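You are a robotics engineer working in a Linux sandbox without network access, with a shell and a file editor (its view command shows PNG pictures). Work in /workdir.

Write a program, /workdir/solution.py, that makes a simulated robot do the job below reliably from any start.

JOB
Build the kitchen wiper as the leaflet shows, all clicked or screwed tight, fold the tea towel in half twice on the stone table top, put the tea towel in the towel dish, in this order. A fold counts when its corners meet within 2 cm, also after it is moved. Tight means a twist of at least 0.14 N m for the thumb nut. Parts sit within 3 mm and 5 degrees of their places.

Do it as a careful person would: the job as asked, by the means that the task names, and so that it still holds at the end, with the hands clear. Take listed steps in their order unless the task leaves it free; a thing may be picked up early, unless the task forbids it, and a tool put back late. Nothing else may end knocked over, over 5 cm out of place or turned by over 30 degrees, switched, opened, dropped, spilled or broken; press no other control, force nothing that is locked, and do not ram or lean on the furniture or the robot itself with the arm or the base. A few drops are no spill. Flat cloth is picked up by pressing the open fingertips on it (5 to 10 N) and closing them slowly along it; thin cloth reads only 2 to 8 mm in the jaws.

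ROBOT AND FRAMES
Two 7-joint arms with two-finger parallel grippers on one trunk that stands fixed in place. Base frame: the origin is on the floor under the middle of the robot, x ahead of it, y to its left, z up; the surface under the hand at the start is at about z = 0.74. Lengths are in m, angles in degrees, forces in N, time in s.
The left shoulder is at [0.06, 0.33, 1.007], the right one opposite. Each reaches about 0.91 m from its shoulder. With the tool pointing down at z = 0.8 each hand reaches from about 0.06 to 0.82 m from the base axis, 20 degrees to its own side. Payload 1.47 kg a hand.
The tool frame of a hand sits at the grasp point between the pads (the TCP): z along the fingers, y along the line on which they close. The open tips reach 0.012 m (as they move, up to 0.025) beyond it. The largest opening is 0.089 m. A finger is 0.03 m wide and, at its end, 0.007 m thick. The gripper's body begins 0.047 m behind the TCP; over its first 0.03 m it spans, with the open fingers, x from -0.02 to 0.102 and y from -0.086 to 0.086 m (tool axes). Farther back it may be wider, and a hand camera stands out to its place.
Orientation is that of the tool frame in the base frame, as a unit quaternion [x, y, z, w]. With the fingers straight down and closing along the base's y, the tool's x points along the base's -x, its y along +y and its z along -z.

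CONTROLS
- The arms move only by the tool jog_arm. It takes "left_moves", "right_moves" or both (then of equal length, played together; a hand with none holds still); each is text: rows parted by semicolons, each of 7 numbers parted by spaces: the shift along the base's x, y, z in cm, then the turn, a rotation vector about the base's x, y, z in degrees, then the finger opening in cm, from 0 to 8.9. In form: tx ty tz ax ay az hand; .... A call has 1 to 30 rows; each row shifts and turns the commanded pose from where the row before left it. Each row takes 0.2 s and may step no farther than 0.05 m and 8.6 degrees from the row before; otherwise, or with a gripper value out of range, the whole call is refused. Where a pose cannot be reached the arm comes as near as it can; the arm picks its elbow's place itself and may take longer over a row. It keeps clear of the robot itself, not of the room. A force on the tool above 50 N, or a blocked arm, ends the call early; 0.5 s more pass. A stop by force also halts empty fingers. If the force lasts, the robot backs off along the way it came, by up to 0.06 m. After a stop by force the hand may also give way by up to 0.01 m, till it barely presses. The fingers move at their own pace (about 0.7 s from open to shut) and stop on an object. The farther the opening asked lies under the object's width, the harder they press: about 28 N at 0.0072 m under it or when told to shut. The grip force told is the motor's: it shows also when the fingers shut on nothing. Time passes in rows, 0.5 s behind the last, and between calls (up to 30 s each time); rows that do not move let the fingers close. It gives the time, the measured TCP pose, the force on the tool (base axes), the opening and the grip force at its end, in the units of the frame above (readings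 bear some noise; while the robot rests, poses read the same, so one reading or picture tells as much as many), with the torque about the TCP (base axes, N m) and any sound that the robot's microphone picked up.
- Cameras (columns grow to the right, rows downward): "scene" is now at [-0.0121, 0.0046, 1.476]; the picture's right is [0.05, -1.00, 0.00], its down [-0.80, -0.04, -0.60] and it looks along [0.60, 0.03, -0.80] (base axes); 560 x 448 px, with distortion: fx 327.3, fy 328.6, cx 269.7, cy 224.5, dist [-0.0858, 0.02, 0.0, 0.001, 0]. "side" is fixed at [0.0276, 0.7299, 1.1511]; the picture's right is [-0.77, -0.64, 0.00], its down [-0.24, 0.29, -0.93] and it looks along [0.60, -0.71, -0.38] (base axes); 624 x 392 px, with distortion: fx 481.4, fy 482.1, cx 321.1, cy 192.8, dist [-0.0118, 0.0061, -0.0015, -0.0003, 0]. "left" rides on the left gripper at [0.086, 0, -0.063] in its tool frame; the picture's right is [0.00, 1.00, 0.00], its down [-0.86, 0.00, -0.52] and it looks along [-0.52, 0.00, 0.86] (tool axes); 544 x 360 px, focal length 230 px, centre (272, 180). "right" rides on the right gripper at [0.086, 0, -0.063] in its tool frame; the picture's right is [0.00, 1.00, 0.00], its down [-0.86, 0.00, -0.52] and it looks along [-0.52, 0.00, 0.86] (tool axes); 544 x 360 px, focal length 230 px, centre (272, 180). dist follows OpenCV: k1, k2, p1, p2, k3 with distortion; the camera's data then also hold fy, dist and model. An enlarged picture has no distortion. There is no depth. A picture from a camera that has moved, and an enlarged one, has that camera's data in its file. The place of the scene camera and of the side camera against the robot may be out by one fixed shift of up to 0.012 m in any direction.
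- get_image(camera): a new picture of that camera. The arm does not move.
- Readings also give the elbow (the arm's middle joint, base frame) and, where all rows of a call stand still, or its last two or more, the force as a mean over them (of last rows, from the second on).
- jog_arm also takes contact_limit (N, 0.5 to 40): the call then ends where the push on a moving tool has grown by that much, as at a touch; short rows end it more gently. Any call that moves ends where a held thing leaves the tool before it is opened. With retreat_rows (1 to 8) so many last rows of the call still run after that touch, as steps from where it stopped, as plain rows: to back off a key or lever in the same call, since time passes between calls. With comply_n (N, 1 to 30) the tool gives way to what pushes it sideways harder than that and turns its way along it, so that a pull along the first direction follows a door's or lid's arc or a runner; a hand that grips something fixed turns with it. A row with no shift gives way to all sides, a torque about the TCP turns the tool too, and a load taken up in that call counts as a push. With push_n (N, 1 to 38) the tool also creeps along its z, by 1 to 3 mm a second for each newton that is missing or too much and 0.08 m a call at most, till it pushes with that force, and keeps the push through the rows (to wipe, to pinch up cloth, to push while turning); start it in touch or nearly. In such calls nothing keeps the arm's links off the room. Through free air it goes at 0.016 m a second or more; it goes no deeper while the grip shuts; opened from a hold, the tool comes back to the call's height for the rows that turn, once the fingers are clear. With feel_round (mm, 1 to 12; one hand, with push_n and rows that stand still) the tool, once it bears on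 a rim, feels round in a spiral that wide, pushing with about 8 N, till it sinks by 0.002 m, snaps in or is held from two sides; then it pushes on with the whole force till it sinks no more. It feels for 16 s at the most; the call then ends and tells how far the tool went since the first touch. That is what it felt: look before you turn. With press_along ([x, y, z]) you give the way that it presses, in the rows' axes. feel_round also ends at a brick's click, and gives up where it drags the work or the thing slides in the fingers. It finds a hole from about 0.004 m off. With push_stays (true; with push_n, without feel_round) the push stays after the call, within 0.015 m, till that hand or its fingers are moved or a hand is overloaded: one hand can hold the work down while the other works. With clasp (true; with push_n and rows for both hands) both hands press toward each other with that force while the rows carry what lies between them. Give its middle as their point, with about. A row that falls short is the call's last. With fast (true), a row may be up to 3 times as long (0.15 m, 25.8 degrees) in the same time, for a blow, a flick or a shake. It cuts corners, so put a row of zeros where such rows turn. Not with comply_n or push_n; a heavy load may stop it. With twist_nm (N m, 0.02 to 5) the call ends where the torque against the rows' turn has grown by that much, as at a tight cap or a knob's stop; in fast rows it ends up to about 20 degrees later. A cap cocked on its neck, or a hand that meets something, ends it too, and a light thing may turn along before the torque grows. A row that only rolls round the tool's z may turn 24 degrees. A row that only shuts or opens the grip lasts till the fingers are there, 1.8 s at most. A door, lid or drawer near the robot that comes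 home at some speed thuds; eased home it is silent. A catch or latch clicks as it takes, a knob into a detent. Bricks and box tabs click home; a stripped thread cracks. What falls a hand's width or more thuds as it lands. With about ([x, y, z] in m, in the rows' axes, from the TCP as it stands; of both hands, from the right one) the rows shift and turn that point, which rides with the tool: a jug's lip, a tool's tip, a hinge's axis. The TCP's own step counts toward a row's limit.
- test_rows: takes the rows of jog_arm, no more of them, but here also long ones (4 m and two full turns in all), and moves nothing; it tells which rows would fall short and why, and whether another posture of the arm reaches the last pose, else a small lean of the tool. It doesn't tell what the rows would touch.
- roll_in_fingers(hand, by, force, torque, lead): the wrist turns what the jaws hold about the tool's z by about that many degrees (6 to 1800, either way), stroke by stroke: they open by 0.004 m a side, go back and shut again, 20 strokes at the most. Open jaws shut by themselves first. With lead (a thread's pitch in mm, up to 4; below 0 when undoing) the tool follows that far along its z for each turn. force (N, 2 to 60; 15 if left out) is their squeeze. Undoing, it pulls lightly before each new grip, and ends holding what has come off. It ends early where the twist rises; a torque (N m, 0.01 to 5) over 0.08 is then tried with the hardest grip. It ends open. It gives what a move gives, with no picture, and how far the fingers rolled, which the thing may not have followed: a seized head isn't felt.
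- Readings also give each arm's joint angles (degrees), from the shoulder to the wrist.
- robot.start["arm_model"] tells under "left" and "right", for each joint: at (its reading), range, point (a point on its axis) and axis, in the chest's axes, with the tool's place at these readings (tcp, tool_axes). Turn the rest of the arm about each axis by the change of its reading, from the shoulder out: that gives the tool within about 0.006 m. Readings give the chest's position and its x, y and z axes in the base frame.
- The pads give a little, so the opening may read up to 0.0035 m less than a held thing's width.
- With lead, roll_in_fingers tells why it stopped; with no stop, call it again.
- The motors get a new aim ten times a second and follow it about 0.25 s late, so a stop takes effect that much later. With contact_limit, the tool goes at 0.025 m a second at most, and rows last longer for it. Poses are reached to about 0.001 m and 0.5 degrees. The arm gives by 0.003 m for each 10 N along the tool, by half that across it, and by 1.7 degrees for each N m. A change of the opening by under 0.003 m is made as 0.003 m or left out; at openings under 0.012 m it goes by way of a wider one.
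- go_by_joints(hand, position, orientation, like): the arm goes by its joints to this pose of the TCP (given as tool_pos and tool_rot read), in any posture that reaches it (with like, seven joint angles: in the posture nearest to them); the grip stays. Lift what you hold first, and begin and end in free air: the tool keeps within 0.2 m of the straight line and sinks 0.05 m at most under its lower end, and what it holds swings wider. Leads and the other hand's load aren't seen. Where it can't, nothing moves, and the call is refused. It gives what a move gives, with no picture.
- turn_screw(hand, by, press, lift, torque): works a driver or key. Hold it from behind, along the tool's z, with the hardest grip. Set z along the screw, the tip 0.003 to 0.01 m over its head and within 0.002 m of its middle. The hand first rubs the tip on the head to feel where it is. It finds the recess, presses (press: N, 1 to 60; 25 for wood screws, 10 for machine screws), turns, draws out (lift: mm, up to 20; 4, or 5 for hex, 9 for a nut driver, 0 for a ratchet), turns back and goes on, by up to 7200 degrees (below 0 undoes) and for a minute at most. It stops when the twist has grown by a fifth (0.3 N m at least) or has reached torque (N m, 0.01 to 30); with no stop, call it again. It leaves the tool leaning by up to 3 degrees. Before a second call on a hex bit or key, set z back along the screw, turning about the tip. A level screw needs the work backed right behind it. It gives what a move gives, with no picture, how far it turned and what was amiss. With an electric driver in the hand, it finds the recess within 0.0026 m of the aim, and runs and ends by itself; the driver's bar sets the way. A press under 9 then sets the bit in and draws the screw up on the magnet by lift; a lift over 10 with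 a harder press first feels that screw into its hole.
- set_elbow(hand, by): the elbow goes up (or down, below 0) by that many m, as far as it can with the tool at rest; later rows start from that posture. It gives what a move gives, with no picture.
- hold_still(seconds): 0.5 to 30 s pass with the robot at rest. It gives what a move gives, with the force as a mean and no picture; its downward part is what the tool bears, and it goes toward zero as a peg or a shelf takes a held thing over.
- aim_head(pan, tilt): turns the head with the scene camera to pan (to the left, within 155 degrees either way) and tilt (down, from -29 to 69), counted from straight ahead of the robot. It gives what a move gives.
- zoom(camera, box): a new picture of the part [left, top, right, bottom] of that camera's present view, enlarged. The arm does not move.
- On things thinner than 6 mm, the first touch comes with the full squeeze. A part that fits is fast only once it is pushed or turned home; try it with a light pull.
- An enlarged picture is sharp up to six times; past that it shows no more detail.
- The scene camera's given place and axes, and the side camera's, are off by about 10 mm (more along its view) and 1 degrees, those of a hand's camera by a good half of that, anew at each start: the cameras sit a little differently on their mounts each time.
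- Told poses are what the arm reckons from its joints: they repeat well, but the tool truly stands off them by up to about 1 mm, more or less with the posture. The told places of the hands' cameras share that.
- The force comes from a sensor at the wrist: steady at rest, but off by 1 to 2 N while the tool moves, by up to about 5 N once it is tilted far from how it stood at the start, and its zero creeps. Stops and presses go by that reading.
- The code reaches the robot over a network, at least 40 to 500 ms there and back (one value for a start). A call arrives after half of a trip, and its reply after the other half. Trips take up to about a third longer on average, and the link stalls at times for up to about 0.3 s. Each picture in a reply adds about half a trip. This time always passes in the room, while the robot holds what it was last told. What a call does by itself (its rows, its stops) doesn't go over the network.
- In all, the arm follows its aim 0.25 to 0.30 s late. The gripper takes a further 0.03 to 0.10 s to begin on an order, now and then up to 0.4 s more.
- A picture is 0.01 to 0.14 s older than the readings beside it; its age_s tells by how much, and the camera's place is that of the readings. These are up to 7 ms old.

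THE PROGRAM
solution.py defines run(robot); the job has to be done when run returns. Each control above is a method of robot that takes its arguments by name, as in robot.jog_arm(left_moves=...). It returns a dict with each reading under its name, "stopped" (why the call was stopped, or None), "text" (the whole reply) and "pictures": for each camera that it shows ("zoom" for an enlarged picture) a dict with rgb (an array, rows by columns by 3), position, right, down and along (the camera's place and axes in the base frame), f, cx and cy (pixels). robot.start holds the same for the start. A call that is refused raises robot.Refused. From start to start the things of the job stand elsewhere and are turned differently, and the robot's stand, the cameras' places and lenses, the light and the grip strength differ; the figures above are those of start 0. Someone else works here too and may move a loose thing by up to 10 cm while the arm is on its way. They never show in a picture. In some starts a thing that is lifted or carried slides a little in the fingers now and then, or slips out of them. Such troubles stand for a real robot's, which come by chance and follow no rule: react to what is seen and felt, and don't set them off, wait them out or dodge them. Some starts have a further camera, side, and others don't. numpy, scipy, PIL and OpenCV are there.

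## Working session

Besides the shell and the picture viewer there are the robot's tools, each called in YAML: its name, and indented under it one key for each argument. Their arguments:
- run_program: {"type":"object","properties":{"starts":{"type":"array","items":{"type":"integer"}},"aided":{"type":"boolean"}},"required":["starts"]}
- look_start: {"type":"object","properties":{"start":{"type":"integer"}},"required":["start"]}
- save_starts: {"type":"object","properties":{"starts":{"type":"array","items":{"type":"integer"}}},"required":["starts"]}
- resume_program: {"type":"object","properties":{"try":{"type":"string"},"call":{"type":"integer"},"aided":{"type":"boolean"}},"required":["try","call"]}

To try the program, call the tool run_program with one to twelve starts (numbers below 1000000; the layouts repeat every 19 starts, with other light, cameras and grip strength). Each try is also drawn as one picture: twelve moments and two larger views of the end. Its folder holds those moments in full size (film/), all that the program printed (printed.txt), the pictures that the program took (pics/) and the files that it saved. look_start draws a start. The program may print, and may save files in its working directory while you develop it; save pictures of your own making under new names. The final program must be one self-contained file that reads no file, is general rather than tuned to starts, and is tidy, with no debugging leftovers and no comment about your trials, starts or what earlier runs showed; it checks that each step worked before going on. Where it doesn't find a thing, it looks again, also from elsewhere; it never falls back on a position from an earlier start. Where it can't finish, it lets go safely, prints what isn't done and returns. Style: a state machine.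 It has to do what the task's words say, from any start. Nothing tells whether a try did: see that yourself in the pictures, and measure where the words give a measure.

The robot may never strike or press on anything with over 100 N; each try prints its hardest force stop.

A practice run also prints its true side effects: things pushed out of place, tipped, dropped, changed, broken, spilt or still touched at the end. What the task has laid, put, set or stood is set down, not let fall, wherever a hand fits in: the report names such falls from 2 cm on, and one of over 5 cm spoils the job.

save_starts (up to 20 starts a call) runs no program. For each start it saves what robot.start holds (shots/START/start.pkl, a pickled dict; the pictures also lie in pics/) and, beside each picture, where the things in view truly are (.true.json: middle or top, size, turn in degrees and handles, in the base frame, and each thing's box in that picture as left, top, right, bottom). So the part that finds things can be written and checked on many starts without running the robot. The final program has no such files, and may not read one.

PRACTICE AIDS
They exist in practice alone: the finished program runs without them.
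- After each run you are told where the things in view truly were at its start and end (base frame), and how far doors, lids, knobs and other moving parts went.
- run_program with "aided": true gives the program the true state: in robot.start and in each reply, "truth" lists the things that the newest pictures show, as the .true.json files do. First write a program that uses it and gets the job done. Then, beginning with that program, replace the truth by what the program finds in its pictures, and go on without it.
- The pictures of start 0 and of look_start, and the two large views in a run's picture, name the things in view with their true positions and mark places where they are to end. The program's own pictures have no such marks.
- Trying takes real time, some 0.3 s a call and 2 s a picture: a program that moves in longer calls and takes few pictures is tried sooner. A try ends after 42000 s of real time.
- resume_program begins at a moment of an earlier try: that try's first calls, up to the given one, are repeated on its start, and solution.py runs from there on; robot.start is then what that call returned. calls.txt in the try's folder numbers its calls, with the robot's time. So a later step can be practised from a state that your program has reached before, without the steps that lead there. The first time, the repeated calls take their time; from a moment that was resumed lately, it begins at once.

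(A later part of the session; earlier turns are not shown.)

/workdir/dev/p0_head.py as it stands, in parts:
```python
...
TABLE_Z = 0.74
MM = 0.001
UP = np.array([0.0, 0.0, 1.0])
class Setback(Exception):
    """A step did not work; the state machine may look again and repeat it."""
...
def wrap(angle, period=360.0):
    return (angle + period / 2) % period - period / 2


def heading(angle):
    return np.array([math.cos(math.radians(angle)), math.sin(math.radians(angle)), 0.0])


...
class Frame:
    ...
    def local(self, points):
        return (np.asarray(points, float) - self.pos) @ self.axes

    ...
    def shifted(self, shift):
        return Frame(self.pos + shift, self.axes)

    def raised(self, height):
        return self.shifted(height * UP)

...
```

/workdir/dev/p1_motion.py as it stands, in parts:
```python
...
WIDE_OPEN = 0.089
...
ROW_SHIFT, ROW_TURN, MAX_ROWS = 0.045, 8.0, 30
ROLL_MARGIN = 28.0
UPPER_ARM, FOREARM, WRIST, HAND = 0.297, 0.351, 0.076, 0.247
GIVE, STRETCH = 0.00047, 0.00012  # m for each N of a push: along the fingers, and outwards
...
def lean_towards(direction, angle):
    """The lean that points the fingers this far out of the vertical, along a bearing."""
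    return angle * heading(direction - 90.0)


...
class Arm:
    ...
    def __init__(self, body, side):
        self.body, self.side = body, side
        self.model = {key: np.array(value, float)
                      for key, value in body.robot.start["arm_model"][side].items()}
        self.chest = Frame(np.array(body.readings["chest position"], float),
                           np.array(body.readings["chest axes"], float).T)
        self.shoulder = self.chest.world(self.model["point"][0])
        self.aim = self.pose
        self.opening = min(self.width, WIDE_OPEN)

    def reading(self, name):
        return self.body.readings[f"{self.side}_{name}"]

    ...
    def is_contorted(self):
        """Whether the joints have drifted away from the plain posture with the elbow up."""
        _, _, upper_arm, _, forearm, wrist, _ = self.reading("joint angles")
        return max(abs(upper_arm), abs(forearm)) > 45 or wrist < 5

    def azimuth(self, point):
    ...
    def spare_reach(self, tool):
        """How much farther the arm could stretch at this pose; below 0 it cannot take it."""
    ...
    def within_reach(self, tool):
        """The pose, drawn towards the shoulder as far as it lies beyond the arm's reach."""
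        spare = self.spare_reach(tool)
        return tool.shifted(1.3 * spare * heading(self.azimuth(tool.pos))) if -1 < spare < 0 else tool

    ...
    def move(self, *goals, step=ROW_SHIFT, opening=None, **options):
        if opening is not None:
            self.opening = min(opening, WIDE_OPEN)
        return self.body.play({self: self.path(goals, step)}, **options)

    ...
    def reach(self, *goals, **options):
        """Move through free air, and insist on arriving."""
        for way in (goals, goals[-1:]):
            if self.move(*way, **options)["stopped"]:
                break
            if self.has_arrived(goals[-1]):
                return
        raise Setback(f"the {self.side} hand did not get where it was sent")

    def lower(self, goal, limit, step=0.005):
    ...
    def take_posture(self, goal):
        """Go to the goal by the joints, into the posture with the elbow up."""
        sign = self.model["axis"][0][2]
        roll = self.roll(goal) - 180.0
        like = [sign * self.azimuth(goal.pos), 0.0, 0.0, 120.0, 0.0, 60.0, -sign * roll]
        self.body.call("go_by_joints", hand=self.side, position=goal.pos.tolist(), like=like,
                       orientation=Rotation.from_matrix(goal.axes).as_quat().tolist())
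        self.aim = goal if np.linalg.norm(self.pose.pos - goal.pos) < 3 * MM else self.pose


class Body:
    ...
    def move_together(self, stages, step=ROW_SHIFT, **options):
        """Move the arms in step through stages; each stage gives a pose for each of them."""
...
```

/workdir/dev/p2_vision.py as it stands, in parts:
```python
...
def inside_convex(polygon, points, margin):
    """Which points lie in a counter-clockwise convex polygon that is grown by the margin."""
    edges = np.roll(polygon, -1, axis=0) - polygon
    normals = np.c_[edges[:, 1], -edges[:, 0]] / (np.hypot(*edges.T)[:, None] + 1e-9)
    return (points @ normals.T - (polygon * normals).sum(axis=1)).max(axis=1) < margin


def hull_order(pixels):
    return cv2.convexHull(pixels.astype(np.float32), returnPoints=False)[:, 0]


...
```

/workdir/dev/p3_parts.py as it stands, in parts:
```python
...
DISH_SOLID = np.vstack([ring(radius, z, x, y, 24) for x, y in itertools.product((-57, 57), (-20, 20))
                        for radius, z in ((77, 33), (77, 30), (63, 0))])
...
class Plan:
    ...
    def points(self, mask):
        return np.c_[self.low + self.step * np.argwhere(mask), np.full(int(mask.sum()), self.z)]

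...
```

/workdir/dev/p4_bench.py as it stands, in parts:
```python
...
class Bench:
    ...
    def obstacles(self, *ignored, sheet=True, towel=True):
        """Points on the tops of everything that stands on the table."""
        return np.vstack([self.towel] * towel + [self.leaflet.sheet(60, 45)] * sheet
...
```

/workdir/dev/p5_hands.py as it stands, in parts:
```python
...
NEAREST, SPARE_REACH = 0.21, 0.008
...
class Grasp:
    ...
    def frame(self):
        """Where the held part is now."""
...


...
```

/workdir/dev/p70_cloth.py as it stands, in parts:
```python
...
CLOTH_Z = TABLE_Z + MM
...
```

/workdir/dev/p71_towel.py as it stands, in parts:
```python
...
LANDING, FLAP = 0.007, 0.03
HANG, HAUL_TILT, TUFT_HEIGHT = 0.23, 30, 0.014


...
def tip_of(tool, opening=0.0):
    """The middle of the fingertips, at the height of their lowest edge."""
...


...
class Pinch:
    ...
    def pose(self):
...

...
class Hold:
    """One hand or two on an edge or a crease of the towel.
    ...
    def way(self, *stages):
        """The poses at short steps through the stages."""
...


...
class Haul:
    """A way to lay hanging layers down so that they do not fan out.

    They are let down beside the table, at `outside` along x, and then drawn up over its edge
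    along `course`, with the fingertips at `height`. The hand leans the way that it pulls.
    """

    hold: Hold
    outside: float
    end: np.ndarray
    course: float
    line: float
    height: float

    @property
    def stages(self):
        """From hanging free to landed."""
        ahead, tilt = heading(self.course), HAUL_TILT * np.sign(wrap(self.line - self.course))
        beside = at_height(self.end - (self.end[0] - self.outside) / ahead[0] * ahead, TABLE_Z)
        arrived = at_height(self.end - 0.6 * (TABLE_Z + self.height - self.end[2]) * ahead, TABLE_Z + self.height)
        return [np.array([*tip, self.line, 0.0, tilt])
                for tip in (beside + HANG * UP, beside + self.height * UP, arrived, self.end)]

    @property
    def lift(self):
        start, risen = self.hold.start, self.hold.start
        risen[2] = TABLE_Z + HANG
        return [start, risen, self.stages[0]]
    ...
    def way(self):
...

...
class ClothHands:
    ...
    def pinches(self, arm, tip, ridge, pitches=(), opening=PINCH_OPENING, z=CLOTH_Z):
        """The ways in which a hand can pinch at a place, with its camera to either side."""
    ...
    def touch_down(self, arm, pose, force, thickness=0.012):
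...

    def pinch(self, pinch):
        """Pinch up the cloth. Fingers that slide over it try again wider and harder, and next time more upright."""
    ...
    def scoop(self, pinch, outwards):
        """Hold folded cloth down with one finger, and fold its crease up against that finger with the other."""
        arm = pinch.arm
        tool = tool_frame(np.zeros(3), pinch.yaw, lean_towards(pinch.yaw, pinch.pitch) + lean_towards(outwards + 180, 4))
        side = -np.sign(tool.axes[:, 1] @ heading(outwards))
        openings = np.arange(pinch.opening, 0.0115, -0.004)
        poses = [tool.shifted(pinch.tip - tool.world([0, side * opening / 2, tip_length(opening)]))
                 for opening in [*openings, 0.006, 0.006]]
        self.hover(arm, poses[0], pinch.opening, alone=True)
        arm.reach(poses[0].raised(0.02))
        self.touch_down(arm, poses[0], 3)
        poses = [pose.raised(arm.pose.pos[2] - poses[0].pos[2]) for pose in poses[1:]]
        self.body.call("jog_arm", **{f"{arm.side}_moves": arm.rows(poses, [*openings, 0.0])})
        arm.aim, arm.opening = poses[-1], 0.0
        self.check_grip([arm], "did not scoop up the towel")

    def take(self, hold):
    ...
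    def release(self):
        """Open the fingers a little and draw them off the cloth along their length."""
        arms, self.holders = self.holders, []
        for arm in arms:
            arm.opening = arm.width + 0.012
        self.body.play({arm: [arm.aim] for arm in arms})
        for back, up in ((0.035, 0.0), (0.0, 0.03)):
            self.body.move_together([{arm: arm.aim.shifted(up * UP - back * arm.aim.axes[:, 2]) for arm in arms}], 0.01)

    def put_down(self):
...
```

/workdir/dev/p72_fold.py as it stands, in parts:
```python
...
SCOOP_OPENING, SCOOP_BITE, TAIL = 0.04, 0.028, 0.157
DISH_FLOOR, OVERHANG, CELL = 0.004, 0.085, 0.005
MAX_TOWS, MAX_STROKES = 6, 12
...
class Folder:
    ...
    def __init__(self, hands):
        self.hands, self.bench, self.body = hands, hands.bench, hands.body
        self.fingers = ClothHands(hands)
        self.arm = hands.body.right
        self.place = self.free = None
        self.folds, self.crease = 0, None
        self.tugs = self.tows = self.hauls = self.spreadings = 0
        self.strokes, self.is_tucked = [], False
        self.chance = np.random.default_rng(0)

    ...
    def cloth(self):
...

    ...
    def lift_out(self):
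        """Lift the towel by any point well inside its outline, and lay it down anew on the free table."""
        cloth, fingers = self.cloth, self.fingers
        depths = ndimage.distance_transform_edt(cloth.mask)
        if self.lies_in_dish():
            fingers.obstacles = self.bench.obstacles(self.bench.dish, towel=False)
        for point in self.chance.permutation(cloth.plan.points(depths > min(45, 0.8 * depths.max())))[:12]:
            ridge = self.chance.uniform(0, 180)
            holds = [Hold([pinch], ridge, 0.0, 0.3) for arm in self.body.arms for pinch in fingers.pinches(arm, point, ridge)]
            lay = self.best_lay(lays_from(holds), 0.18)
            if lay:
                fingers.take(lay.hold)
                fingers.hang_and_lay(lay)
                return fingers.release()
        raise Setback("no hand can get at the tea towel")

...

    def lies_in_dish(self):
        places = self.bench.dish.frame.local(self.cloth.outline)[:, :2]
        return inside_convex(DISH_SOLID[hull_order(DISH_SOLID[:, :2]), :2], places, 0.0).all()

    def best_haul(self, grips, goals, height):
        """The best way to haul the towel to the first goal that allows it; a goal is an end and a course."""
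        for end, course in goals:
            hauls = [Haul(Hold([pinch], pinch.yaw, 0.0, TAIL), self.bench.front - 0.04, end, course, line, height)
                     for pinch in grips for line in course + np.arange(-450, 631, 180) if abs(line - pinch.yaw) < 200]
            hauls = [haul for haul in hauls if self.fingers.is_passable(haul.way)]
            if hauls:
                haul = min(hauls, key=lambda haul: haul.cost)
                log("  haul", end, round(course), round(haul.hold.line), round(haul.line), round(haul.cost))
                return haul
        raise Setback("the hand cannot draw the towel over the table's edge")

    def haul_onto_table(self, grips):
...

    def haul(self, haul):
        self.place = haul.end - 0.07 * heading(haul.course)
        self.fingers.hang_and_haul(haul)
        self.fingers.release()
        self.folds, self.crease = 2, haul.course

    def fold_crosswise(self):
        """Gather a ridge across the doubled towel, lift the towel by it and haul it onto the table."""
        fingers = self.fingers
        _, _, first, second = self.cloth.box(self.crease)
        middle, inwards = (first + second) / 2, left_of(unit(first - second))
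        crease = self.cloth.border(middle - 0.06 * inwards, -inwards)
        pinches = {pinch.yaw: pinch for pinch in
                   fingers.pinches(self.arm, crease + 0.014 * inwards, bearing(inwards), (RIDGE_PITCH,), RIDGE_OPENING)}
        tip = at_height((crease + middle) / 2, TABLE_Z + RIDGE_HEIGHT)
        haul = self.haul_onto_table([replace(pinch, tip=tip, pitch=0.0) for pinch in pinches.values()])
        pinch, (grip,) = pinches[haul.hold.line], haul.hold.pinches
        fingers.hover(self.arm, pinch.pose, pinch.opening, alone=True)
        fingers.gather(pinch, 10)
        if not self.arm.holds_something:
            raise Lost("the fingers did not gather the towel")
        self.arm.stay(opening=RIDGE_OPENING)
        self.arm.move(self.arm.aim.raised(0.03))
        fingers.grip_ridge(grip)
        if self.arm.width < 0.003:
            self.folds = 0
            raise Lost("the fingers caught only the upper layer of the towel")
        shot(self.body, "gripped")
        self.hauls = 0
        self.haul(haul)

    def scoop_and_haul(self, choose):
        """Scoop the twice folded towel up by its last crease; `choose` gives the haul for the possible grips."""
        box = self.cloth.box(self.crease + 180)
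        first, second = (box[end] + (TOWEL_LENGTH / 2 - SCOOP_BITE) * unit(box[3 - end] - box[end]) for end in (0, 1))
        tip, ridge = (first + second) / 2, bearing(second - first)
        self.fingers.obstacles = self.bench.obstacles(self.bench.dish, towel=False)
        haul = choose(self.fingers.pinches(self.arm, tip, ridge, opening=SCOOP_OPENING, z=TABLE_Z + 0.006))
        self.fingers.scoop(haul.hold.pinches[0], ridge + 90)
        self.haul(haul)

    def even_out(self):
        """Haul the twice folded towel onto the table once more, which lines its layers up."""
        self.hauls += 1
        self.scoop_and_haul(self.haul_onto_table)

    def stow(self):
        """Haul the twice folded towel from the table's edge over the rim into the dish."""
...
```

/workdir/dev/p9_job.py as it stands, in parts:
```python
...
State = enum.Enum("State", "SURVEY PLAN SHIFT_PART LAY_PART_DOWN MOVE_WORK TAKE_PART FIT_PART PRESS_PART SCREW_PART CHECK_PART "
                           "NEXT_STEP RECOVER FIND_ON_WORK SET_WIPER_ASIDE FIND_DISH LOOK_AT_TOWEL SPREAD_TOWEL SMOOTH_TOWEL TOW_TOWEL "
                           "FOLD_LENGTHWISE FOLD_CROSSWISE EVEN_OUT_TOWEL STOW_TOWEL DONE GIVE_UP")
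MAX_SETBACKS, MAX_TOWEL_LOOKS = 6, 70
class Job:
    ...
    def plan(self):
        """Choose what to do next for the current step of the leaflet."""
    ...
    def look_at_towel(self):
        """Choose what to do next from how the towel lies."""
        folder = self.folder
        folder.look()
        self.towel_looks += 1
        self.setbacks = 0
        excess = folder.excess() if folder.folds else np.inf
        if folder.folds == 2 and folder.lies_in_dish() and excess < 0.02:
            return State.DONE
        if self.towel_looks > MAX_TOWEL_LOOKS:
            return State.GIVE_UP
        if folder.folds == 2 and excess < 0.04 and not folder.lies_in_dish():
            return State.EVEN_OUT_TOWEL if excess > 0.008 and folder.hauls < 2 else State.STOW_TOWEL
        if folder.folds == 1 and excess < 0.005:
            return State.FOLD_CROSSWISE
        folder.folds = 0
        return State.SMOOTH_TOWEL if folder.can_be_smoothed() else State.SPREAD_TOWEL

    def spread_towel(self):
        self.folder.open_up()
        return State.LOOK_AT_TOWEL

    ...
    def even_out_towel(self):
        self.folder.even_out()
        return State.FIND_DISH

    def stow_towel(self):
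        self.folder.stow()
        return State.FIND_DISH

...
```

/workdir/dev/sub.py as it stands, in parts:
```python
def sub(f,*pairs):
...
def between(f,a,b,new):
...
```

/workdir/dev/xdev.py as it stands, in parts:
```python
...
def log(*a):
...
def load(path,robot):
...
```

```bash
cd /workdir/dev; python3 - <<'E'
import numpy as np, cv2
ims=[]
for n in (4,9,12):
    z=np.load(f'../runs/068_start56/s{n:02d}_plan.npz'); raw=z['raw']; low=z['low']; c=z['true']
    far=c[np.argsort(-c[:,0])[:2]]; far=far[np.argsort(-far[:,1])]
    for q in far:
        i,j=((q[:2]-low[:2])*1000).round().astype(int)
        im=np.pad(raw,((100,100),(100,100),(0,0)))[i+100-80:i+100+45,j+100-62:j+100+63]
        im=cv2.resize(np.clip(im*1.8,0,255).astype(np.uint8),None,fx=4,fy=4,interpolation=cv2.INTER_CUBIC)
        cv2.circle(im,(62*4,80*4),4,(255,0,0),-1)
        im=np.ascontiguousarray(im[::-1,::-1]); cv2.putText(im,f'{n} z{(q[2]-.74)*1000:.0f}',(5,20),0,.7,(255,0,0),2); ims.append(im)
cv2.imwrite('../pics/m.png',np.vstack([np.hstack(ims[0::2]),np.hstack(ims[1::2])])[...,::-1])
E
awk '/STATE find_dish/{f=1} f' ../runs/068_start56/log.txt | awk '/RESULT seen/{n++} n==3' | grep -v -e zoom -e CHECK | cut -c1-190 | head -60
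```

```text
RESULT seen [0.522 0.082] open 0.77/0.77 merits [(0.96, 0.5), (0.87, 4.1)] edges 32 true [119, 187, 323, 240, 357, 273] top 33
STATE spread_towel 12 
  edges [(2.34, False, 0.327), (1.15, True, 0.239), (1.03, True, 0.239), (0.92, False, 0.291), (0.91, True, 0.176), (0.88, True, 0.201), (0.86, False, 0.276), (0.79, False, 0.252), (0.74, Fa
  tug [0.3557 0.0645 0.741 ] [0.2965 0.0107 0.741 ]
  lay [ 0.592 -0.     0.747] -360 -126 tried 3
565 t901.6 jog_ r 15  [ 0.3585 -0.4502  1.0504] y100.4 l0.2 F [-0.2 -0.3  0.2] Tz 0.01 g 0.0889 0.1 J6/-21 
566 t905.9 jog_ l 18  [0.3573 0.056  0.8206] y-136.9 l0.1 F [-0.2 -1.1  1.2] Tz -0.01 g 0.035 0.1 J-52/94 
  hover 0.001
568 t906.9 jog_ l 1  [0.3576 0.0566 0.7804] y-137.0 l0.3 F [-0.2 -1.2  1.2] Tz -0.01 g 0.035 0.0 J-61/106 
569 t907.9 jog_ l 2  [0.3576 0.0568 0.7806] y-136.9 l0.1 F [-0.1 -1.2  1.1] Tz -0.01 g 0.035 0.0 J-61/106 
570 t909.6 jog_ l 5 {'contact_limit': 3} [0.358  0.0563 0.7664] y-136.9 l0.1 F [-0.3 -1.1  2.3] Tz 0.0 g 0.035 0.4 J-64/109 stopped in row 5 (left hand): TOUCH
571 t910.9 jog_ l 3 {'push_n': 8} [0.3579 0.0563 0.7661] y-136.9 l0.3 F [-0.5 -1.1  8.8] Tz 0.0 g 0.035 0.9 J-64/109 
  uneven -0.13 [0.254  0.3342 0.8296]
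572 t913.7 jog_ l 7 {'push_n': 8} [0.3581 0.0565 0.7663] y-136.7 l0.1 F [-0.2 -0.4  8.1] Tz 0.0 g 0.0023 28.1 J-64/109 
573 t914.6 jog_ l 1  [0.3562 0.0565 0.7696] y-136.8 l0.0 F [ 0. -1.  1.] Tz 0.0 g 0.0023 27.4 J-62/108 
574 t916.0 jog_ l 4  [0.3499 0.0644 0.7748] y-137.2 l26.9 F [-0.2 -1.2  0.8] Tz 0.05 g 0.0023 28.0 J-59/115 
575 t920.6 jog_ r 19  [0.5813 0.2202 0.8239] y-142.1 l13.9 F [-0.2 -1.  -0.2] Tz 0.04 g 0.035 0.0 J45/5 
576 t922.3 jog_ r 1  [0.5827 0.2199 0.7852] y-142.1 l14.1 F [ 0.4 -1.  -0.1] Tz 0.05 g 0.035 0.1 J45/4 
577 t924.1 jog_ r 2  [0.5816 0.2203 0.7843] y-142.1 l14.1 F [ 0.4 -0.8 -0.1] Tz 0.04 g 0.035 0.1 J45/4 
578 t925.9 jog_ r 5 {'contact_limit': 3} [0.5812 0.2202 0.7687] y-142.1 l14.0 F [ 0.1 -0.5  1. ] Tz 0.03 g 0.035 0.1 J45/4 stopped in row 5 (right hand): TOUCH
579 t927.1 jog_ r 3 {'push_n': 8} [0.5831 0.2208 0.7683] y-142.1 l14.2 F [ 0.2 -1.3  6. ] Tz 0.04 g 0.0353 1.4 J45/4 
  uneven 1.15 [1.5445 0.6316 0.0847]
580 t928.0 jog_ r 1 {'push_n': 8} [0.5827 0.2213 0.7681] y-142.0 l14.4 F [-0.2 -2.3  6.7] Tz 0.04 g 0.0353 0.4 J45/4 
581 t929.0 jog_ r 2 {'push_n': 8} [0.583  0.2214 0.7681] y-142.0 l14.3 F [-0.9 -2.1  7. ] Tz 0.03 g 0.0353 0.5 J45/4 
  uneven 0.85 [ 1.6109  1.044  -0.3875]
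582 t929.9 jog_ r 1 {'push_n': 8} [0.5827 0.222  0.7683] y-141.9 l14.4 F [-2.  -3.1  8.2] Tz 0.05 g 0.0353 0.5 J46/4 
583 t930.9 jog_ r 2 {'push_n': 8} [0.5827 0.222  0.7683] y-141.9 l14.4 F [-1.5 -2.7  8.1] Tz 0.05 g 0.0353 0.3 J46/4 
  uneven 0.47 [ 1.4582  1.4969 -0.4129]
584 t931.8 jog_ r 1 {'push_n': 8} [0.5825 0.2224 0.7683] y-141.7 l14.4 F [-0.9 -1.9  7.3] Tz 0.04 g 0.0353 0.2 J46/3 
585 t932.8 jog_ r 2 {'push_n': 8} [0.5825 0.2224 0.7683] y-141.7 l14.4 F [-0.8 -1.9  7.3] Tz 0.06 g 0.035 0.7 J46/3 
  uneven -0.17 [ 1.2891  1.8151 -0.5   ]
586 t935.6 jog_ r 7 {'push_n': 8} [0.5838 0.2222 0.7688] y-141.5 l14.4 F [ 0.9 -1.8  8.6] Tz 0.05 g 0.0023 27.8 J46/3 
587 t936.5 jog_ r 1  [0.5823 0.2214 0.7689] y-141.5 l14.2 F [ 0.4 -0.2  3.1] Tz 0.03 g 0.0023 27.7 J46/4 
588 t937.6 jog_ r 1  [0.5829 0.2222 0.772 ] y-141.4 l14.3 F [-0.4 -0.8 -0.2] Tz 0.02 g 0.0023 28.1 J46/3 
589 t944.4 jog_ l 30  [0.2271 0.1504 1.022 ] y99.7 l0.3 F [-0.1 -1.   1.2] Tz 0.02 g 0.0023 27.5 J24/16 
589 t944.4 jog_ r 30  [ 0.2721 -0.1284  1.0188] y99.4 l0.1 F [ 0.3  0.3 -0.7] Tz 0.04 g 0.0023 27.7 J40/3 
590 t945.4 jog_ l 2  [0.2328 0.142  1.0304] y89.7 l0.3 F [ 0.2 -1.2  1.1] Tz 0.03 g 0.0023 28.0 J26/15 
590 t945.4 jog_ r 2  [ 0.2308 -0.143   1.0267] y89.5 l0.3 F [ 0.3 -0.2 -0.4] Tz 0.06 g 0.0023 28.1 J39/6 
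591 t946.4 jog_ l 2  [0.2324 0.1422 1.0303] y89.8 l0.3 F [ 0.  -1.   1.1] Tz 0.02 g 0.0023 28.2 J26/15 
591 t946.4 jog_ r 2  [ 0.231  -0.1426  1.0269] y89.7 l0.3 F [-0.1  0.1 -0.7] Tz 0.05 g 0.0023 28.1 J39/6 
592 t950.5 jog_ l 17 {'contact_limit': 1.5} [0.2322 0.1595 1.0299] y89.8 l0.3 F [-0.1 -1.2  1.1] Tz 0.03 g 0.0023 27.5 J26/13 
592 t950.5 jog_ r 17 {'contact_limit': 1.5} [ 0.231  -0.1594  1.0271] y89.6 l0.3 F [ 0.3  0.2 -0.2] Tz 0.05 g 0.0023 28.5 J38/4 
  span 0.319 0.2879
593 t957.2 jog_ l 30  [0.3808 0.1612 0.8415] y89.8 l0.2 F [ 0.  -1.8  1.2] Tz 0.03 g 0.0023 27.7 J15/13 
593 t957.2 jog_ r 30  [ 0.3793 -0.1614  0.8393] y89.7 l0.3 F [ 0.   0.5 -0.4] Tz 0.04 g 0.0023 27.6 J29/-2 
594 t962.4 jog_ l 23  [0.5932 0.1609 0.771 ] y89.8 l0.3 F [ 0.2 -1.3  1.2] Tz 0.03 g 0.0023 28.1 J11/8 
594 t962.4 jog_ r 23  [ 0.5932 -0.1606  0.7696] y89.8 l0.3 F [0.8 0.2 2.7] Tz 0.04 g 0.0023 27.6 J22/-4 
595 t963.4 jog_ r 2 {'contact_limit': 2} [ 0.592  -0.1607  0.7695] y89.8 l0.2 F [0.  0.1 0.7] Tz 0.04 g 0.0023 27.7 J22/-4 stopped in row 2 (right hand): TOUCH
596 t964.6 jog_ l 2 {'contact_limit': 2} [0.5937 0.1605 0.7672] y89.8 l0.3 F [ 0.1 -1.2  1.7] Tz 0.03 g 0.0023 28.4 J11/8 stopped in row 2 (left hand): TOUCH
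597 t965.7 jog_ l 2 {'push_n': 5} [0.5937 0.1604 0.7668] y89.8 l0.3 F [-0.3 -0.8  4.8] Tz 0.03 g 0.0023 28.1 J11/8 
597 t965.7 jog_ r 2 {'push_n': 5} [ 0.5932 -0.1601  0.7695] y89.8 l0.3 F [-1.4 -0.4  5.5] Tz 0.05 g 0.0023 27.9 J22/-4 
598 t967.9 jog_ l 8 {'push_n': 5} [0.6347 0.1609 0.766 ] y89.5 l0.2 F [-0.5 -1.5  4.1] Tz 0.0 g 0.0403 0.1 J10/8 
598 t967.9 jog_ r 8 {'push_n': 5} [ 0.6343 -0.1602  0.7659] y89.8 l0.1 F [-0.8  0.4  3.8] Tz 0.01 g 0.0407 0.5 J20/-4 
599 t968.9 jog_ r 1  [ 0.634  -0.1611  0.8038] y89.7 l0.2 F [ 0.3 -0.1  0.1] Tz 0.01 g 0.0403 0.1 J20/-5 
600 t969.9 jog_ l 1  [0.6349 0.1607 0.8047] y89.6 l0.2 F [ 0.3 -1.1  1.2] Tz 0.0 g 0.0407 0.0 J10/8 
STATE look_at_towel 12 
601 t974.0 jog_ l 17  [0.3594 0.4194 1.0507] y100.0 l0.2 F [ 0.2 -1.1  1. ] Tz 0.0 g 0.0407 0.1 J-8/-7 
602 t974.8 jog_ r 1  [ 0.6337 -0.1607  0.8292] y89.7 l0.2 F [-0.4 -0.1 -0.5] Tz 0.0 g 0.0403 0.0 J21/-5 
603 t977.5 jog_ r 10  [ 0.5267 -0.1193  1.0599] y90.2 l0.3 F [ 0.  -0.3 -0.3] Tz 0.01 g 0.0889 0.0 J27/-3 
607 t979.8 jog_ r 6  [0.52   0.0544 1.0597] y90.0 l1.8 F [ 0.4 -0.3 -0.1] Tz 0.01 g 0.0889 0.0 J38/3 
```

View /workdir/pics/m.png

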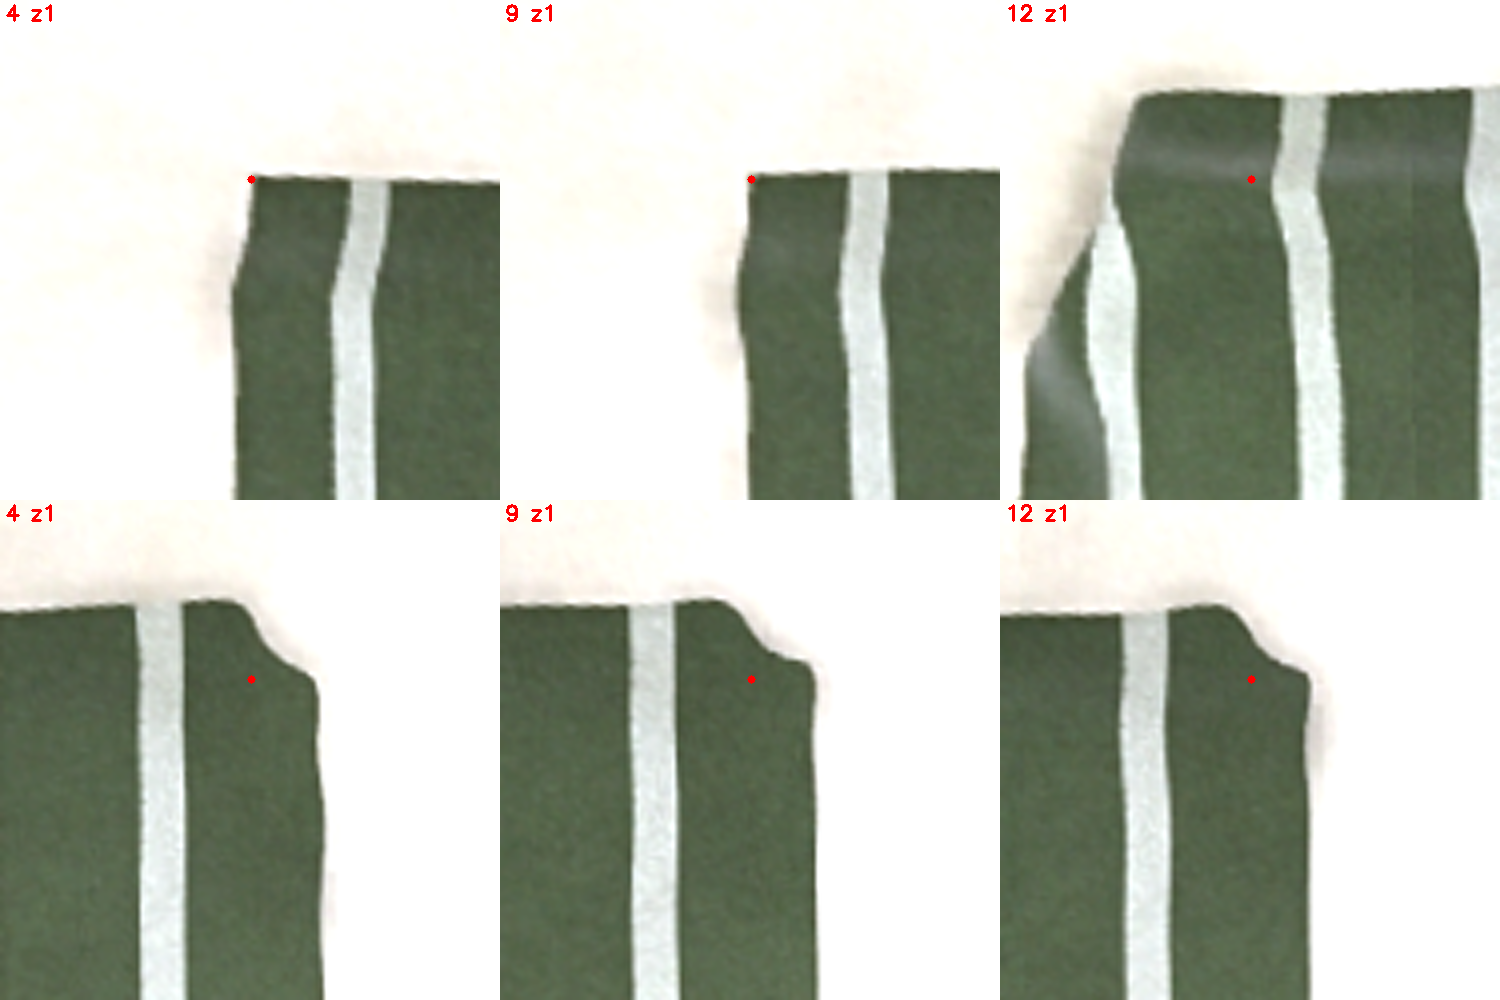

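```bash
cd /workdir/dev; grep -n "def get_clear" -A22 p5_hands.py; grep -n "SPARE_REACH\|within_reach" p*.py; awk '/LAY landed/{f=1} f{print; n++} n>22{exit}' ../runs/068_start52/log.txt | cut -c1-230; sed -n 110,118p p3_parts.py; grep -n "def ring" -A6 p*.py; grep -n "def block" -A5 p*.py; sed -n 1,60p xdev.py | cut -c1-220
```

```text
245:    def get_clear(self, arm):
246-        """Set down whatever is caught in the fingers, and rise from the table."""
247-        if arm.holds_something:
248-            arm.lower(Frame(at_height(arm.aim.pos, TABLE_Z + tip_length(arm.width)), arm.aim.axes), 4)
249-            arm.stay(opening=max(arm.width + JAW_PLAY / 2, 0.013))
250-        if arm.pose.pos[2] < TRAVEL_Z:
251-            arm.back_off(TRAVEL_Z - arm.pose.pos[2])
p1_motion.py:96:    def within_reach(self, tool):
p5_hands.py:9:NEAREST, SPARE_REACH = 0.21, 0.008
p5_hands.py:28:def can_take(arm, tool, spare=SPARE_REACH):
p5_hands.py:77:        ends = [arm.within_reach(pose.raised(max(0.0, height - pose.pos[2]))) for pose in (origin, goal)]
LAY landed max 6 ahead [-160. -157. -159. -160.] side [55. 57. 58. 53.] z [2. 1. 7. 5.] 0.0048 [0.616, -0.408]
854 t1261.2 jog_ r 1  [ 0.6097 -0.1007  0.7801] y-90.1 l27.0 F [0.3 1.2 0.7] Tz 0.08 g 0.0166 0.0 J2/40 
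855 t1262.6 jog_ r 4  [ 0.626  -0.1012  0.8107] y-90.1 l27.0 F [0.2 1.7 0.1] Tz 0.13 g 0.0166 0.1 J9/38 
856 t1264.5 jog_ r 4  [ 0.6239 -0.1021  0.8403] y-90.3 l26.9 F [-0.1  1.5  0.2] Tz 0.11 g 0.0166 0.1 J15/18 
CHECKPOINT 856 find_dish
STATE find_dish 12 
857 t1266.2 jog_ r 30  [ 0.6235 -0.1439  0.8619] y-107.4 l24.9 F [-0.1  0.8  1. ] Tz 0.06 g 0.0884 0.1 J16/9 right hand out of reach, approached as far as the arm can: row 5 (row 5: joint 4 at its end (1 is at the shoulder); short
858 t1267.0 jog_ r 24  [ 0.6261 -0.1512  0.8661] y-110.8 l24.6 F [0.1 1.2 0.1] Tz 0.09 g 0.0884 0.2 J15/9 right hand out of reach, approached as far as the arm can: row 1 (row 1: joint 4 at its end (1 is at the shoulder); short by
SETBACK the right hand did not get where it was sent
CHECKPOINT 858 recover
STATE recover 12 
   wiper [0.493 0.52  0.74 ] -60.0 0.0 []
CHECKPOINT 858 find_dish
STATE find_dish 12 
859 t1267.8 jog_ r 25  [ 0.6275 -0.1589  0.8708] y-114.4 l24.2 F [0.  1.2 0.6] Tz 0.09 g 0.0884 0.0 J14/9 right hand out of reach, approached as far as the arm can: row 1 (row 1: joint 4 at its end (1 is at the shoulder); short by
860 t1268.6 jog_ r 23  [ 0.6285 -0.1666  0.8757] y-117.8 l24.3 F [0.  1.5 0.4] Tz 0.11 g 0.0884 0.1 J14/9 right hand out of reach, approached as far as the arm can: row 1 (row 1: joint 4 at its end (1 is at the shoulder); short by
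SETBACK the right hand did not get where it was sent
CHECKPOINT 860 recover
STATE recover 12 
   wiper [0.493 0.52  0.74 ] -60.0 0.0 []
CHECKPOINT 860 find_dish
STATE find_dish 12 
861 t1269.3 jog_ r 24  [ 0.6304 -0.1743  0.8811] y-120.9 l23.9 F [0.2 1.7 1.1] Tz 0.1 g 0.0884 0.0 J13/8 right hand out of reach, approached as far as the arm can: row 1 (row 1: joint 4 at its end (1 is at the shoulder); short by 
EYELET_SOLIDS = [turned([(7, 0), (7.6, 0.8), (7.6, 10)]), turned([(10.8, 10), (10.8, 17.4), (10.2, 18)])]
EYELET = round_kind("hanging eyelet", 1, [(10.8, 0), (10.8, 18)], (), "white", grip_floor=11.5,
                    shape=Shape([ring(10.75, 17.6)], (BRIGHT,), [ring(4.4, 17)]),
                    shaded_shape=Shape(EYELET_SOLIDS, (BRIGHT, DARK, STEEL)))
DISH_SOLID = np.vstack([ring(radius, z, x, y, 24) for x, y in itertools.product((-57, 57), (-20, 20))
                        for radius, z in ((77, 33), (77, 30), (63, 0))])
DISH = Kind("towel dish", 1, Shape([DISH_SOLID], (DARK,), play=1.5 * MM),
            [DISH_SOLID, block((-160, 160), (-35, 35), (28, 36))], "black", 33, 194, long_axis=0, reversible=True)
KINDS = (HEAD, STRIP, BAR, HANDLE, BUTTON, NUT, PAD, EYELET)
p2_vision.py:14:def ring(radius, z, x=0.0, y=0.0, count=32):
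p2_vision.py-15-    """Points of a level circle; lengths in mm."""
p2_vision.py-16-    angles = np.linspace(0, 2 * np.pi, count, endpoint=False)
p2_vision.py-17-    return np.c_[x + radius * np.cos(angles), y + radius * np.sin(angles), np.full(count, z)] * MM
p2_vision.py-18-
p2_vision.py-19-
p2_vision.py-20-def turned(profile, x=0.0, y=0.0, count=32):
p2_vision.py:25:def block(xs, ys, zs):
p2_vision.py-26-    """The corners of a box; lengths in mm."""
p2_vision.py-27-    return np.array(list(itertools.product(xs, ys, zs)), float) * MM
p2_vision.py-28-
p2_vision.py-29-
p2_vision.py-30-def gripper_blocks(opening):


# ---- dev wrapper
import pickle, sys, io, base64, types, re, time
np.set_printoptions(precision=4,suppress=True,linewidth=200)
def truth(b,name): return [t for t in b.readings.get('truth',[]) if t['name']==name]
def extra(r):
    t=' | '.join(l for l in r['text'].split('\n') if not any(l.startswith(k) for k in('left_','right_','chest','head pan','time_s','truth')) and 'joints allow' not in l)
    return t.replace('the force on the tool changed by as much as was asked; the commanded pose now lies on the row\'s line, as far along as the tool got','TOUCH')
COUNT=[0]
LOG=open('log.txt','w')
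def log(*a):
    print(*a,file=LOG); LOG.flush()
_call=Body.call
def _logged(self,control,**k):
    r=_call(self,control,**k)
    self.count=COUNT[0]=getattr(self,'count',0)+1
    if control in('zoom','get_image'):
        log(self.count,control,k.get('camera'),k.get('box')); return r
    sides=[s for s in('left','right') if s+'_moves' in k or k.get('hand')==s]
    o={a:b for a,b in k.items() if not a.endswith('_moves') and a not in('hand','like','orientation','position')}
    for s in sides:
        a=getattr(self,s); y,l=yaw_and_lean(a.pose)
        log(self.count,'t%.1f'%r['time_s'],control[:4],s[0],k.get(s+'_moves','').count(';')+1,o or '',a.pose.pos,'y%.1f l%.1f'%(y,np.linalg.norm(l)),'F',a.force.round(1),'Tz',a.reading('torque')[2],'g',a.width,a.reading(
    return r
Body.call=_logged
_fit=fit_shape
def draw(view,items,name):
    if not DRAW: return
    im=np.clip(view.colour*140,0,255).astype(np.uint8); im=cv2.resize(im,None,fx=1.5,fy=1.5,interpolation=cv2.INTER_CUBIC)
    for shape,frame,*bl in items:
        for p in view.outline(shape,frame,*bl)[3]:
            cv2.circle(im,tuple(np.round(((p+0.5)*1.5-0.5)*8).astype(int).tolist()),6,(0,255,0),-1,cv2.LINE_AA,3)
    cv2.imwrite(name,im[...,::-1])
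def _kinds(): return {'dish':DISH,**{'k%d'%i:k for i,k in enumerate(KINDS)},**{'w%d'%i:k for i,k in enumerate(WORK_KINDS) if i},**{'s%d'%i:k for i,k in enumerate(SEATS)}}
def _module():
    m=types.ModuleType(__name__); m.__dict__.update(globals()); sys.modules[__name__]=m
def save(obj,body,tag=''):
    _module(); ids={id(v):k for k,v in _kinds().items()}; ids[id(body.robot)]='robot'
    class P(pickle.Pickler):
        def persistent_id(s,o): return ids.get(id(o))
    body.readings.pop('pictures',None)
    with open('ck%04d.pkl'%body.count,'wb') as f: P(f).dump(obj)
    log('CHECKPOINT',body.count,tag)
def load(path,robot):
    _module(); table={**_kinds(),'robot':robot}
    class U(pickle.Unpickler):
        def persistent_load(s,k): return table[k]
    return U(io.BytesIO(base64.b64decode(path))).load()
def report(b,bench):
    for p in bench.things:
        t=[t for t in truth(b,p.kind.name) if distance(t['centre'],p.middle)<0.04]
        log('  ',p.kind.name,p.frame.pos,round(p.frame.yaw,1),round(p.merit,2),[(x['centre'],x['yaw'],x['tilt']) for x in t])
```

```bash
cd /workdir/dev; mkdir -p old8; cp p*.py x*.py old8/; grep -n "def inside_convex" -A8 p*.py; cat sub.py; cat > /tmp/e.py <<'E'
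from sub import *
sub('p5_hands.py','NEAREST, SPARE_REACH = 0.21, 0.008\n','')
sub('p1_motion.py','ROLL_MARGIN = 28.0\n','ROLL_MARGIN, NEAREST, SPARE_REACH = 28.0, 0.21, 0.008\n')
sub('p1_motion.py','''        self.opening = min(self.width, WIDE_OPEN)

''','''        self.opening = min(self.width, WIDE_OPEN)
        self.is_stuck = False

''')
sub('p1_motion.py','''        _, _, upper_arm, _, forearm, wrist, _ = self.reading("joint angles")
        return max(abs(upper_arm), abs(forearm)) > 45 or wrist < 5
''','''        _, _, upper_arm, elbow, forearm, wrist, _ = self.reading("joint angles")
        return self.is_stuck or max(abs(upper_arm), abs(forearm)) > 45 or wrist < 5 or elbow < 20
''')
sub('p1_motion.py','''beyond the arm's reach."""
        spare = self.spare_reach(tool)
''','''beyond the arm's easy reach."""
        spare = self.spare_reach(tool) - SPARE_REACH
''')
sub('p1_motion.py','''                return
        raise Setback(f"the {self.side} hand did not get''','''                return
        self.is_stuck = True
        raise Setback(f"the {self.side} hand did not get''')
sub('p1_motion.py','''< 3 * MM else self.pose
''','''< 3 * MM else self.pose
        self.is_stuck = False
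''')
sub('p71_towel.py','''            self.body.move_together([{arm: arm.aim.shifted(up * UP - back * arm.aim.axes[:, 2]) for arm in arms}], 0.01)
''','''            stage = {arm: arm.within_reach(arm.aim.shifted(up * UP - back * arm.aim.axes[:, 2])) for arm in arms}
            self.body.move_together([stage], 0.01)
''')
sub('p71_towel.py','HANG, HAUL_TILT, TUFT_HEIGHT = 0.23, 30, 0.014\n','HANG, HANG_TILTS, HAUL_TILT, TUFT_HEIGHT = 0.23, (0, 15, 30), 30, 0.014\nSCOOP_LEAN, SCOOP_PRESS = 1.5, 0.0025\n')
sub('p71_towel.py','''The hand leans the way that it pulls.
''','''The hand leans the way that it pulls:
    by `tilt` while they hang, and more and more on the way.
''')
sub('p71_towel.py','''    height: float

    @property
    def stages(self):
        """From hanging free to landed."""
        ahead, tilt = heading(self.course), HAUL_TILT * np.sign(wrap(self.line - self.course))
''','''    height: float
    tilt: float

    @property
    def stages(self):
        """From hanging free to landed."""
        ahead, side = heading(self.course), np.sign(wrap(self.line - self.course))
''')
sub('p71_towel.py','''        return [np.array([*tip, self.line, 0.0, tilt])
                for tip in (beside + HANG * UP, beside + self.height * UP, arrived, self.end)]
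''','''        way = ((beside + HANG * UP, self.tilt), (beside + self.height * UP, self.tilt), (arrived, HAUL_TILT), (self.end, HAUL_TILT))
        return [np.array([*tip, self.line, 0.0, side * tilt]) for tip, tilt in way]
''')
sub('p71_towel.py','lean_towards(outwards + 180, 4))','lean_towards(outwards + 180, SCOOP_LEAN))')
sub('p71_towel.py','''        arm.reach(poses[0].raised(0.02))
        self.touch_down(arm, poses[0], 3)
        poses = [pose.raised(arm.pose.pos[2] - poses[0].pos[2]) for pose in poses[1:]]
''','''        arm.reach(poses[0].raised(0.02))
        IDLE=arm.force,arm.torque
        self.touch_down(arm, poses[0], 3)
        pressing, *poses = [pose.raised(arm.pose.pos[2] - poses[0].pos[2] - SCOOP_PRESS) for pose in poses]
        arm.move(pressing)
        log("SCOOP", (arm.force-IDLE[0]).round(1), round((arm.torque-IDLE[1])@heading(outwards+90)/max((arm.force-IDLE[0])[2],1)/(pinch.opening/2+0.0035),2), round(1000*tip_of(arm.pose,pinch.opening)[2]-740,1))
''')
sub('p72_fold.py','''    def lies_in_dish(self):
        places = self.bench.dish.frame.local(self.cloth.outline)[:, :2]
        return inside_convex(DISH_SOLID[hull_order(DISH_SOLID[:, :2]), :2], places, 0.0).all()
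''','''    def over_dish(self, points, margin=0.0):
        """For each point, whether it lies within the dish's rim or within a margin round it."""
        return inside_convex(DISH_SOLID[hull_order(DISH_SOLID[:, :2]), :2], self.bench.dish.frame.local(points)[:, :2], margin)

    @property
    def share_in_dish(self):
        return self.over_dish(self.cloth.outline).mean()
''')
sub('p72_fold.py','''        if self.lies_in_dish():
            fingers.obstacles = self.bench.obstacles(self.bench.dish, towel=False)
        for point in self.chance.permutation(cloth.plan.points(depths > min(45, 0.8 * depths.max())))[:12]:
            ridge = self.chance.uniform(0, 180)
            holds = [Hold([pinch], ridge, 0.0, 0.3) for arm in self.body.arms for pinch in fingers.pinches(arm, point, ridge)]
''','''        points = self.chance.permutation(cloth.plan.points(depths > min(45, 0.8 * depths.max())))[:12]
        fingers.obstacles = fingers.obstacles[~self.over_dish(fingers.obstacles, -DISH_WALL)]
        for point, z in zip(points, CLOTH_Z + DISH_FLOOR * self.over_dish(points)):
            ridge = self.chance.uniform(0, 180)
            holds = [Hold([pinch], ridge, 0.0, 0.3) for arm in self.body.arms for pinch in fingers.pinches(arm, point, ridge, z=z)]
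''')
sub('p72_fold.py','DISH_FLOOR, OVERHANG, CELL = 0.004, 0.085, 0.005','DISH_FLOOR, DISH_WALL, OVERHANG, CELL = 0.004, 0.017, 0.085, 0.005')
sub('p72_fold.py','''        for end, course in goals:
            hauls = [Haul(Hold([pinch], pinch.yaw, 0.0, TAIL), self.bench.front - 0.04, end, course, line, height)
''','''        for (end, course), tilt in itertools.product(goals, HANG_TILTS):
            hauls = [Haul(Hold([pinch], pinch.yaw, 0.0, TAIL), self.bench.front - 0.04, end, course, line, height, tilt)
''')
sub('p72_fold.py','round(haul.line), round(haul.cost))','round(haul.line), round(haul.cost), "tilt", tilt)')
sub('p72_fold.py','''                return haul
        raise Setback(''','''                return haul
        self.folds = 0
        raise Setback(''')
sub('p72_fold.py','''        self.fingers.obstacles = self.bench.obstacles(self.bench.dish, towel=False)
        haul = choose(self.fingers.pinches(self.arm, tip, ridge, opening=SCOOP_OPENING, z=TABLE_Z + 0.006))
''','''        haul = choose(self.fingers.pinches(self.arm, tip, ridge, opening=SCOOP_OPENING, z=TABLE_Z + 0.006))
        self.scoops += 1
''')
sub('p72_fold.py','''        self.hauls += 1
''','')
sub('p72_fold.py','self.hauls = 0\n','self.scoops = 0\n')
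sub('p72_fold.py','self.hauls = self.spreadings','self.scoops = self.spreadings')
between('p72_fold.py','    def even_out(self):',None,'') if False else None
s=open('p72_fold.py').read(); s=s[:s.index('\n    def even_out(self):')]
s=s.replace('''    def haul(self, haul):
''','''    def haul_into_dish(self, grips):
        dish = self.bench.dish.frame
        courses = np.clip(wrap(dish.yaw, 180) / 2, -15, 15) + np.array([0, 6, -6, 12, -12])
        goals = [(dish.pos + 0.07 * heading(course) + (TUFT_HEIGHT + DISH_FLOOR) * UP, course) for course in courses]
        self.fingers.obstacles = self.bench.obstacles(self.bench.dish, towel=False)
        return self.best_haul(grips, goals, 0.07)

    def haul(self, haul):
''')
open('p72_fold.py','w').write(s)
s=open('p9_job.py').read()
a=s.index('        if folder.folds == 2 and folder.lies_in_dish() and'); b=s.index('        if folder.folds == 1 and excess')
s=s[:a]+'''        if folder.folds == 2 and folder.share_in_dish == 1 and excess < 0.0075:
            return State.DONE
        if self.towel_looks > MAX_TOWEL_LOOKS:
            return State.GIVE_UP
        if folder.share_in_dish > 0.3:
            folder.folds = 0
            return State.LIFT_TOWEL_OUT
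        if folder.folds == 2 and excess < 0.006 and folder.scoops < 5:
            return State.STOW_TOWEL
        if folder.folds == 2 and excess < 0.04 and folder.scoops < 2:
            return State.EVEN_OUT_TOWEL
'''+s[b:]
s=s.replace('''    def spread_towel(self):''','''    def lift_towel_out(self):
        self.folder.lift_out()
        return State.FIND_DISH

    def spread_towel(self):''')
s=s.replace('''        self.folder.even_out()
''','''        """Hauling the twice folded towel onto the table once more lines its layers up."""
        self.folder.scoop_and_haul(self.folder.haul_onto_table)
''').replace('self.folder.stow()','self.folder.scoop_and_haul(self.folder.haul_into_dish)').replace('STOW_TOWEL DONE','STOW_TOWEL LIFT_TOWEL_OUT DONE')
open('p9_job.py','w').write(s)
E
PYTHONPATH=. python3 /tmp/e.py; cat t_fake.py | cut -c1-200
```

```text
p2_vision.py:60:def inside_convex(polygon, points, margin):
p2_vision.py-61-    """Which points lie in a counter-clockwise convex polygon that is grown by the margin."""
p2_vision.py-62-    edges = np.roll(polygon, -1, axis=0) - polygon
p2_vision.py-63-    normals = np.c_[edges[:, 1], -edges[:, 0]] / (np.hypot(*edges.T)[:, None] + 1e-9)
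p2_vision.py-64-    return (points @ normals.T - (polygon * normals).sum(axis=1)).max(axis=1) < margin
p2_vision.py-65-
p2_vision.py-66-
p2_vision.py-67-def hull_order(pixels):
p2_vision.py-68-    return cv2.convexHull(pixels.astype(np.float32), returnPoints=False)[:, 0]
def sub(f,*pairs):
    s=open(f).read()
    if isinstance(pairs[0],str): pairs=[pairs]
    for a,b in pairs:
        assert a in s,(f,a)
        s=s.replace(a,b)
    open(f,'w').write(s)
def between(f,a,b,new):
    s=open(f).read(); i=s.index(a); j=s.index(b,i) if b else len(s)
    open(f,'w').write(s[:i]+new+s[j:])
# offline: a fake robot that only integrates rows, to catch python errors
exec(open('/workdir/dev/t_tow.py').read().split("if __name__=='__main__':\n    log")[0])
class Fake:
    Refused=KeyError
    def __init__(s,b): s.b=b; s.n=0; s.fail=0
    def go_by_joints(s,hand,position,orientation,like): return {hand+'_tool_pos':position,hand+'_tool_rot':orientation,'text':'','stopped':None}
    def jog_arm(s,**k):
        r={'text':'','stopped':None}; s.n+=1
        for a in s.b.arms:
            if a.side+'_moves' not in k: continue
            p=a.pose; rows=np.array([[float(v) for v in x.split()] for x in k[a.side+'_moves'].split(';')]); assert len(rows)<=30
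            for w in rows:
                assert np.linalg.norm(w[:3])<=5 and np.linalg.norm(w[3:6])<=8.6 and 0<=w[6]<=8.9,w
                p=Frame(p.pos+w[:3]/100,turn_by(w[3:6])@p.axes)
            z=tip_of(p,w[6]/100)[2]
            if z<0.7415: p=p.raised(0.7415-z); r['stopped']='touch' if 'contact_limit' in k else None
            width=max(w[6]/100,0.004) if w[6]>0 or a.width>0 else 0
            if w[6]==0 and a.width>0.01 and s.fail: s.fail-=1; width=0
            r.update({a.side+'_tool_pos':p.pos,a.side+'_tool_rot':Rotation.from_matrix(p.axes).as_quat(),a.side+'_grip_width':width,a.side+'_finger_force':25*(w[6]==0)})
        return r
ClothHands.hover=lambda self,arm,pose,opening,alone:self.hands.go(arm,pose.raised(CLOTH_HOVER),opening,alone)
job=bench_job(0); R=job.body.robot=Fake(job.body); F=job.folder=Folder(job.hands); G=F.fingers; F.map_table()
fr=Frame.level([0.52,0,CLOTH_Z],80); G.cloth=flat(fr,0.34,(1,1))
R.fail=1; print(F.can_be_smoothed()); job.smooth_towel(); print(F.can_be_smoothed()); R.fail=1; job.spread_towel(); F.lift_out(); G.cloth=flat(fr,0.34); job.tow_towel(); job.fold_lengthwise()
R.fail=2
try: job.fold_lengthwise()
except Setback as e: print(e); job.empty_hands()
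job.fold_crosswise(); job.stow_towel(); print(R.n)
```

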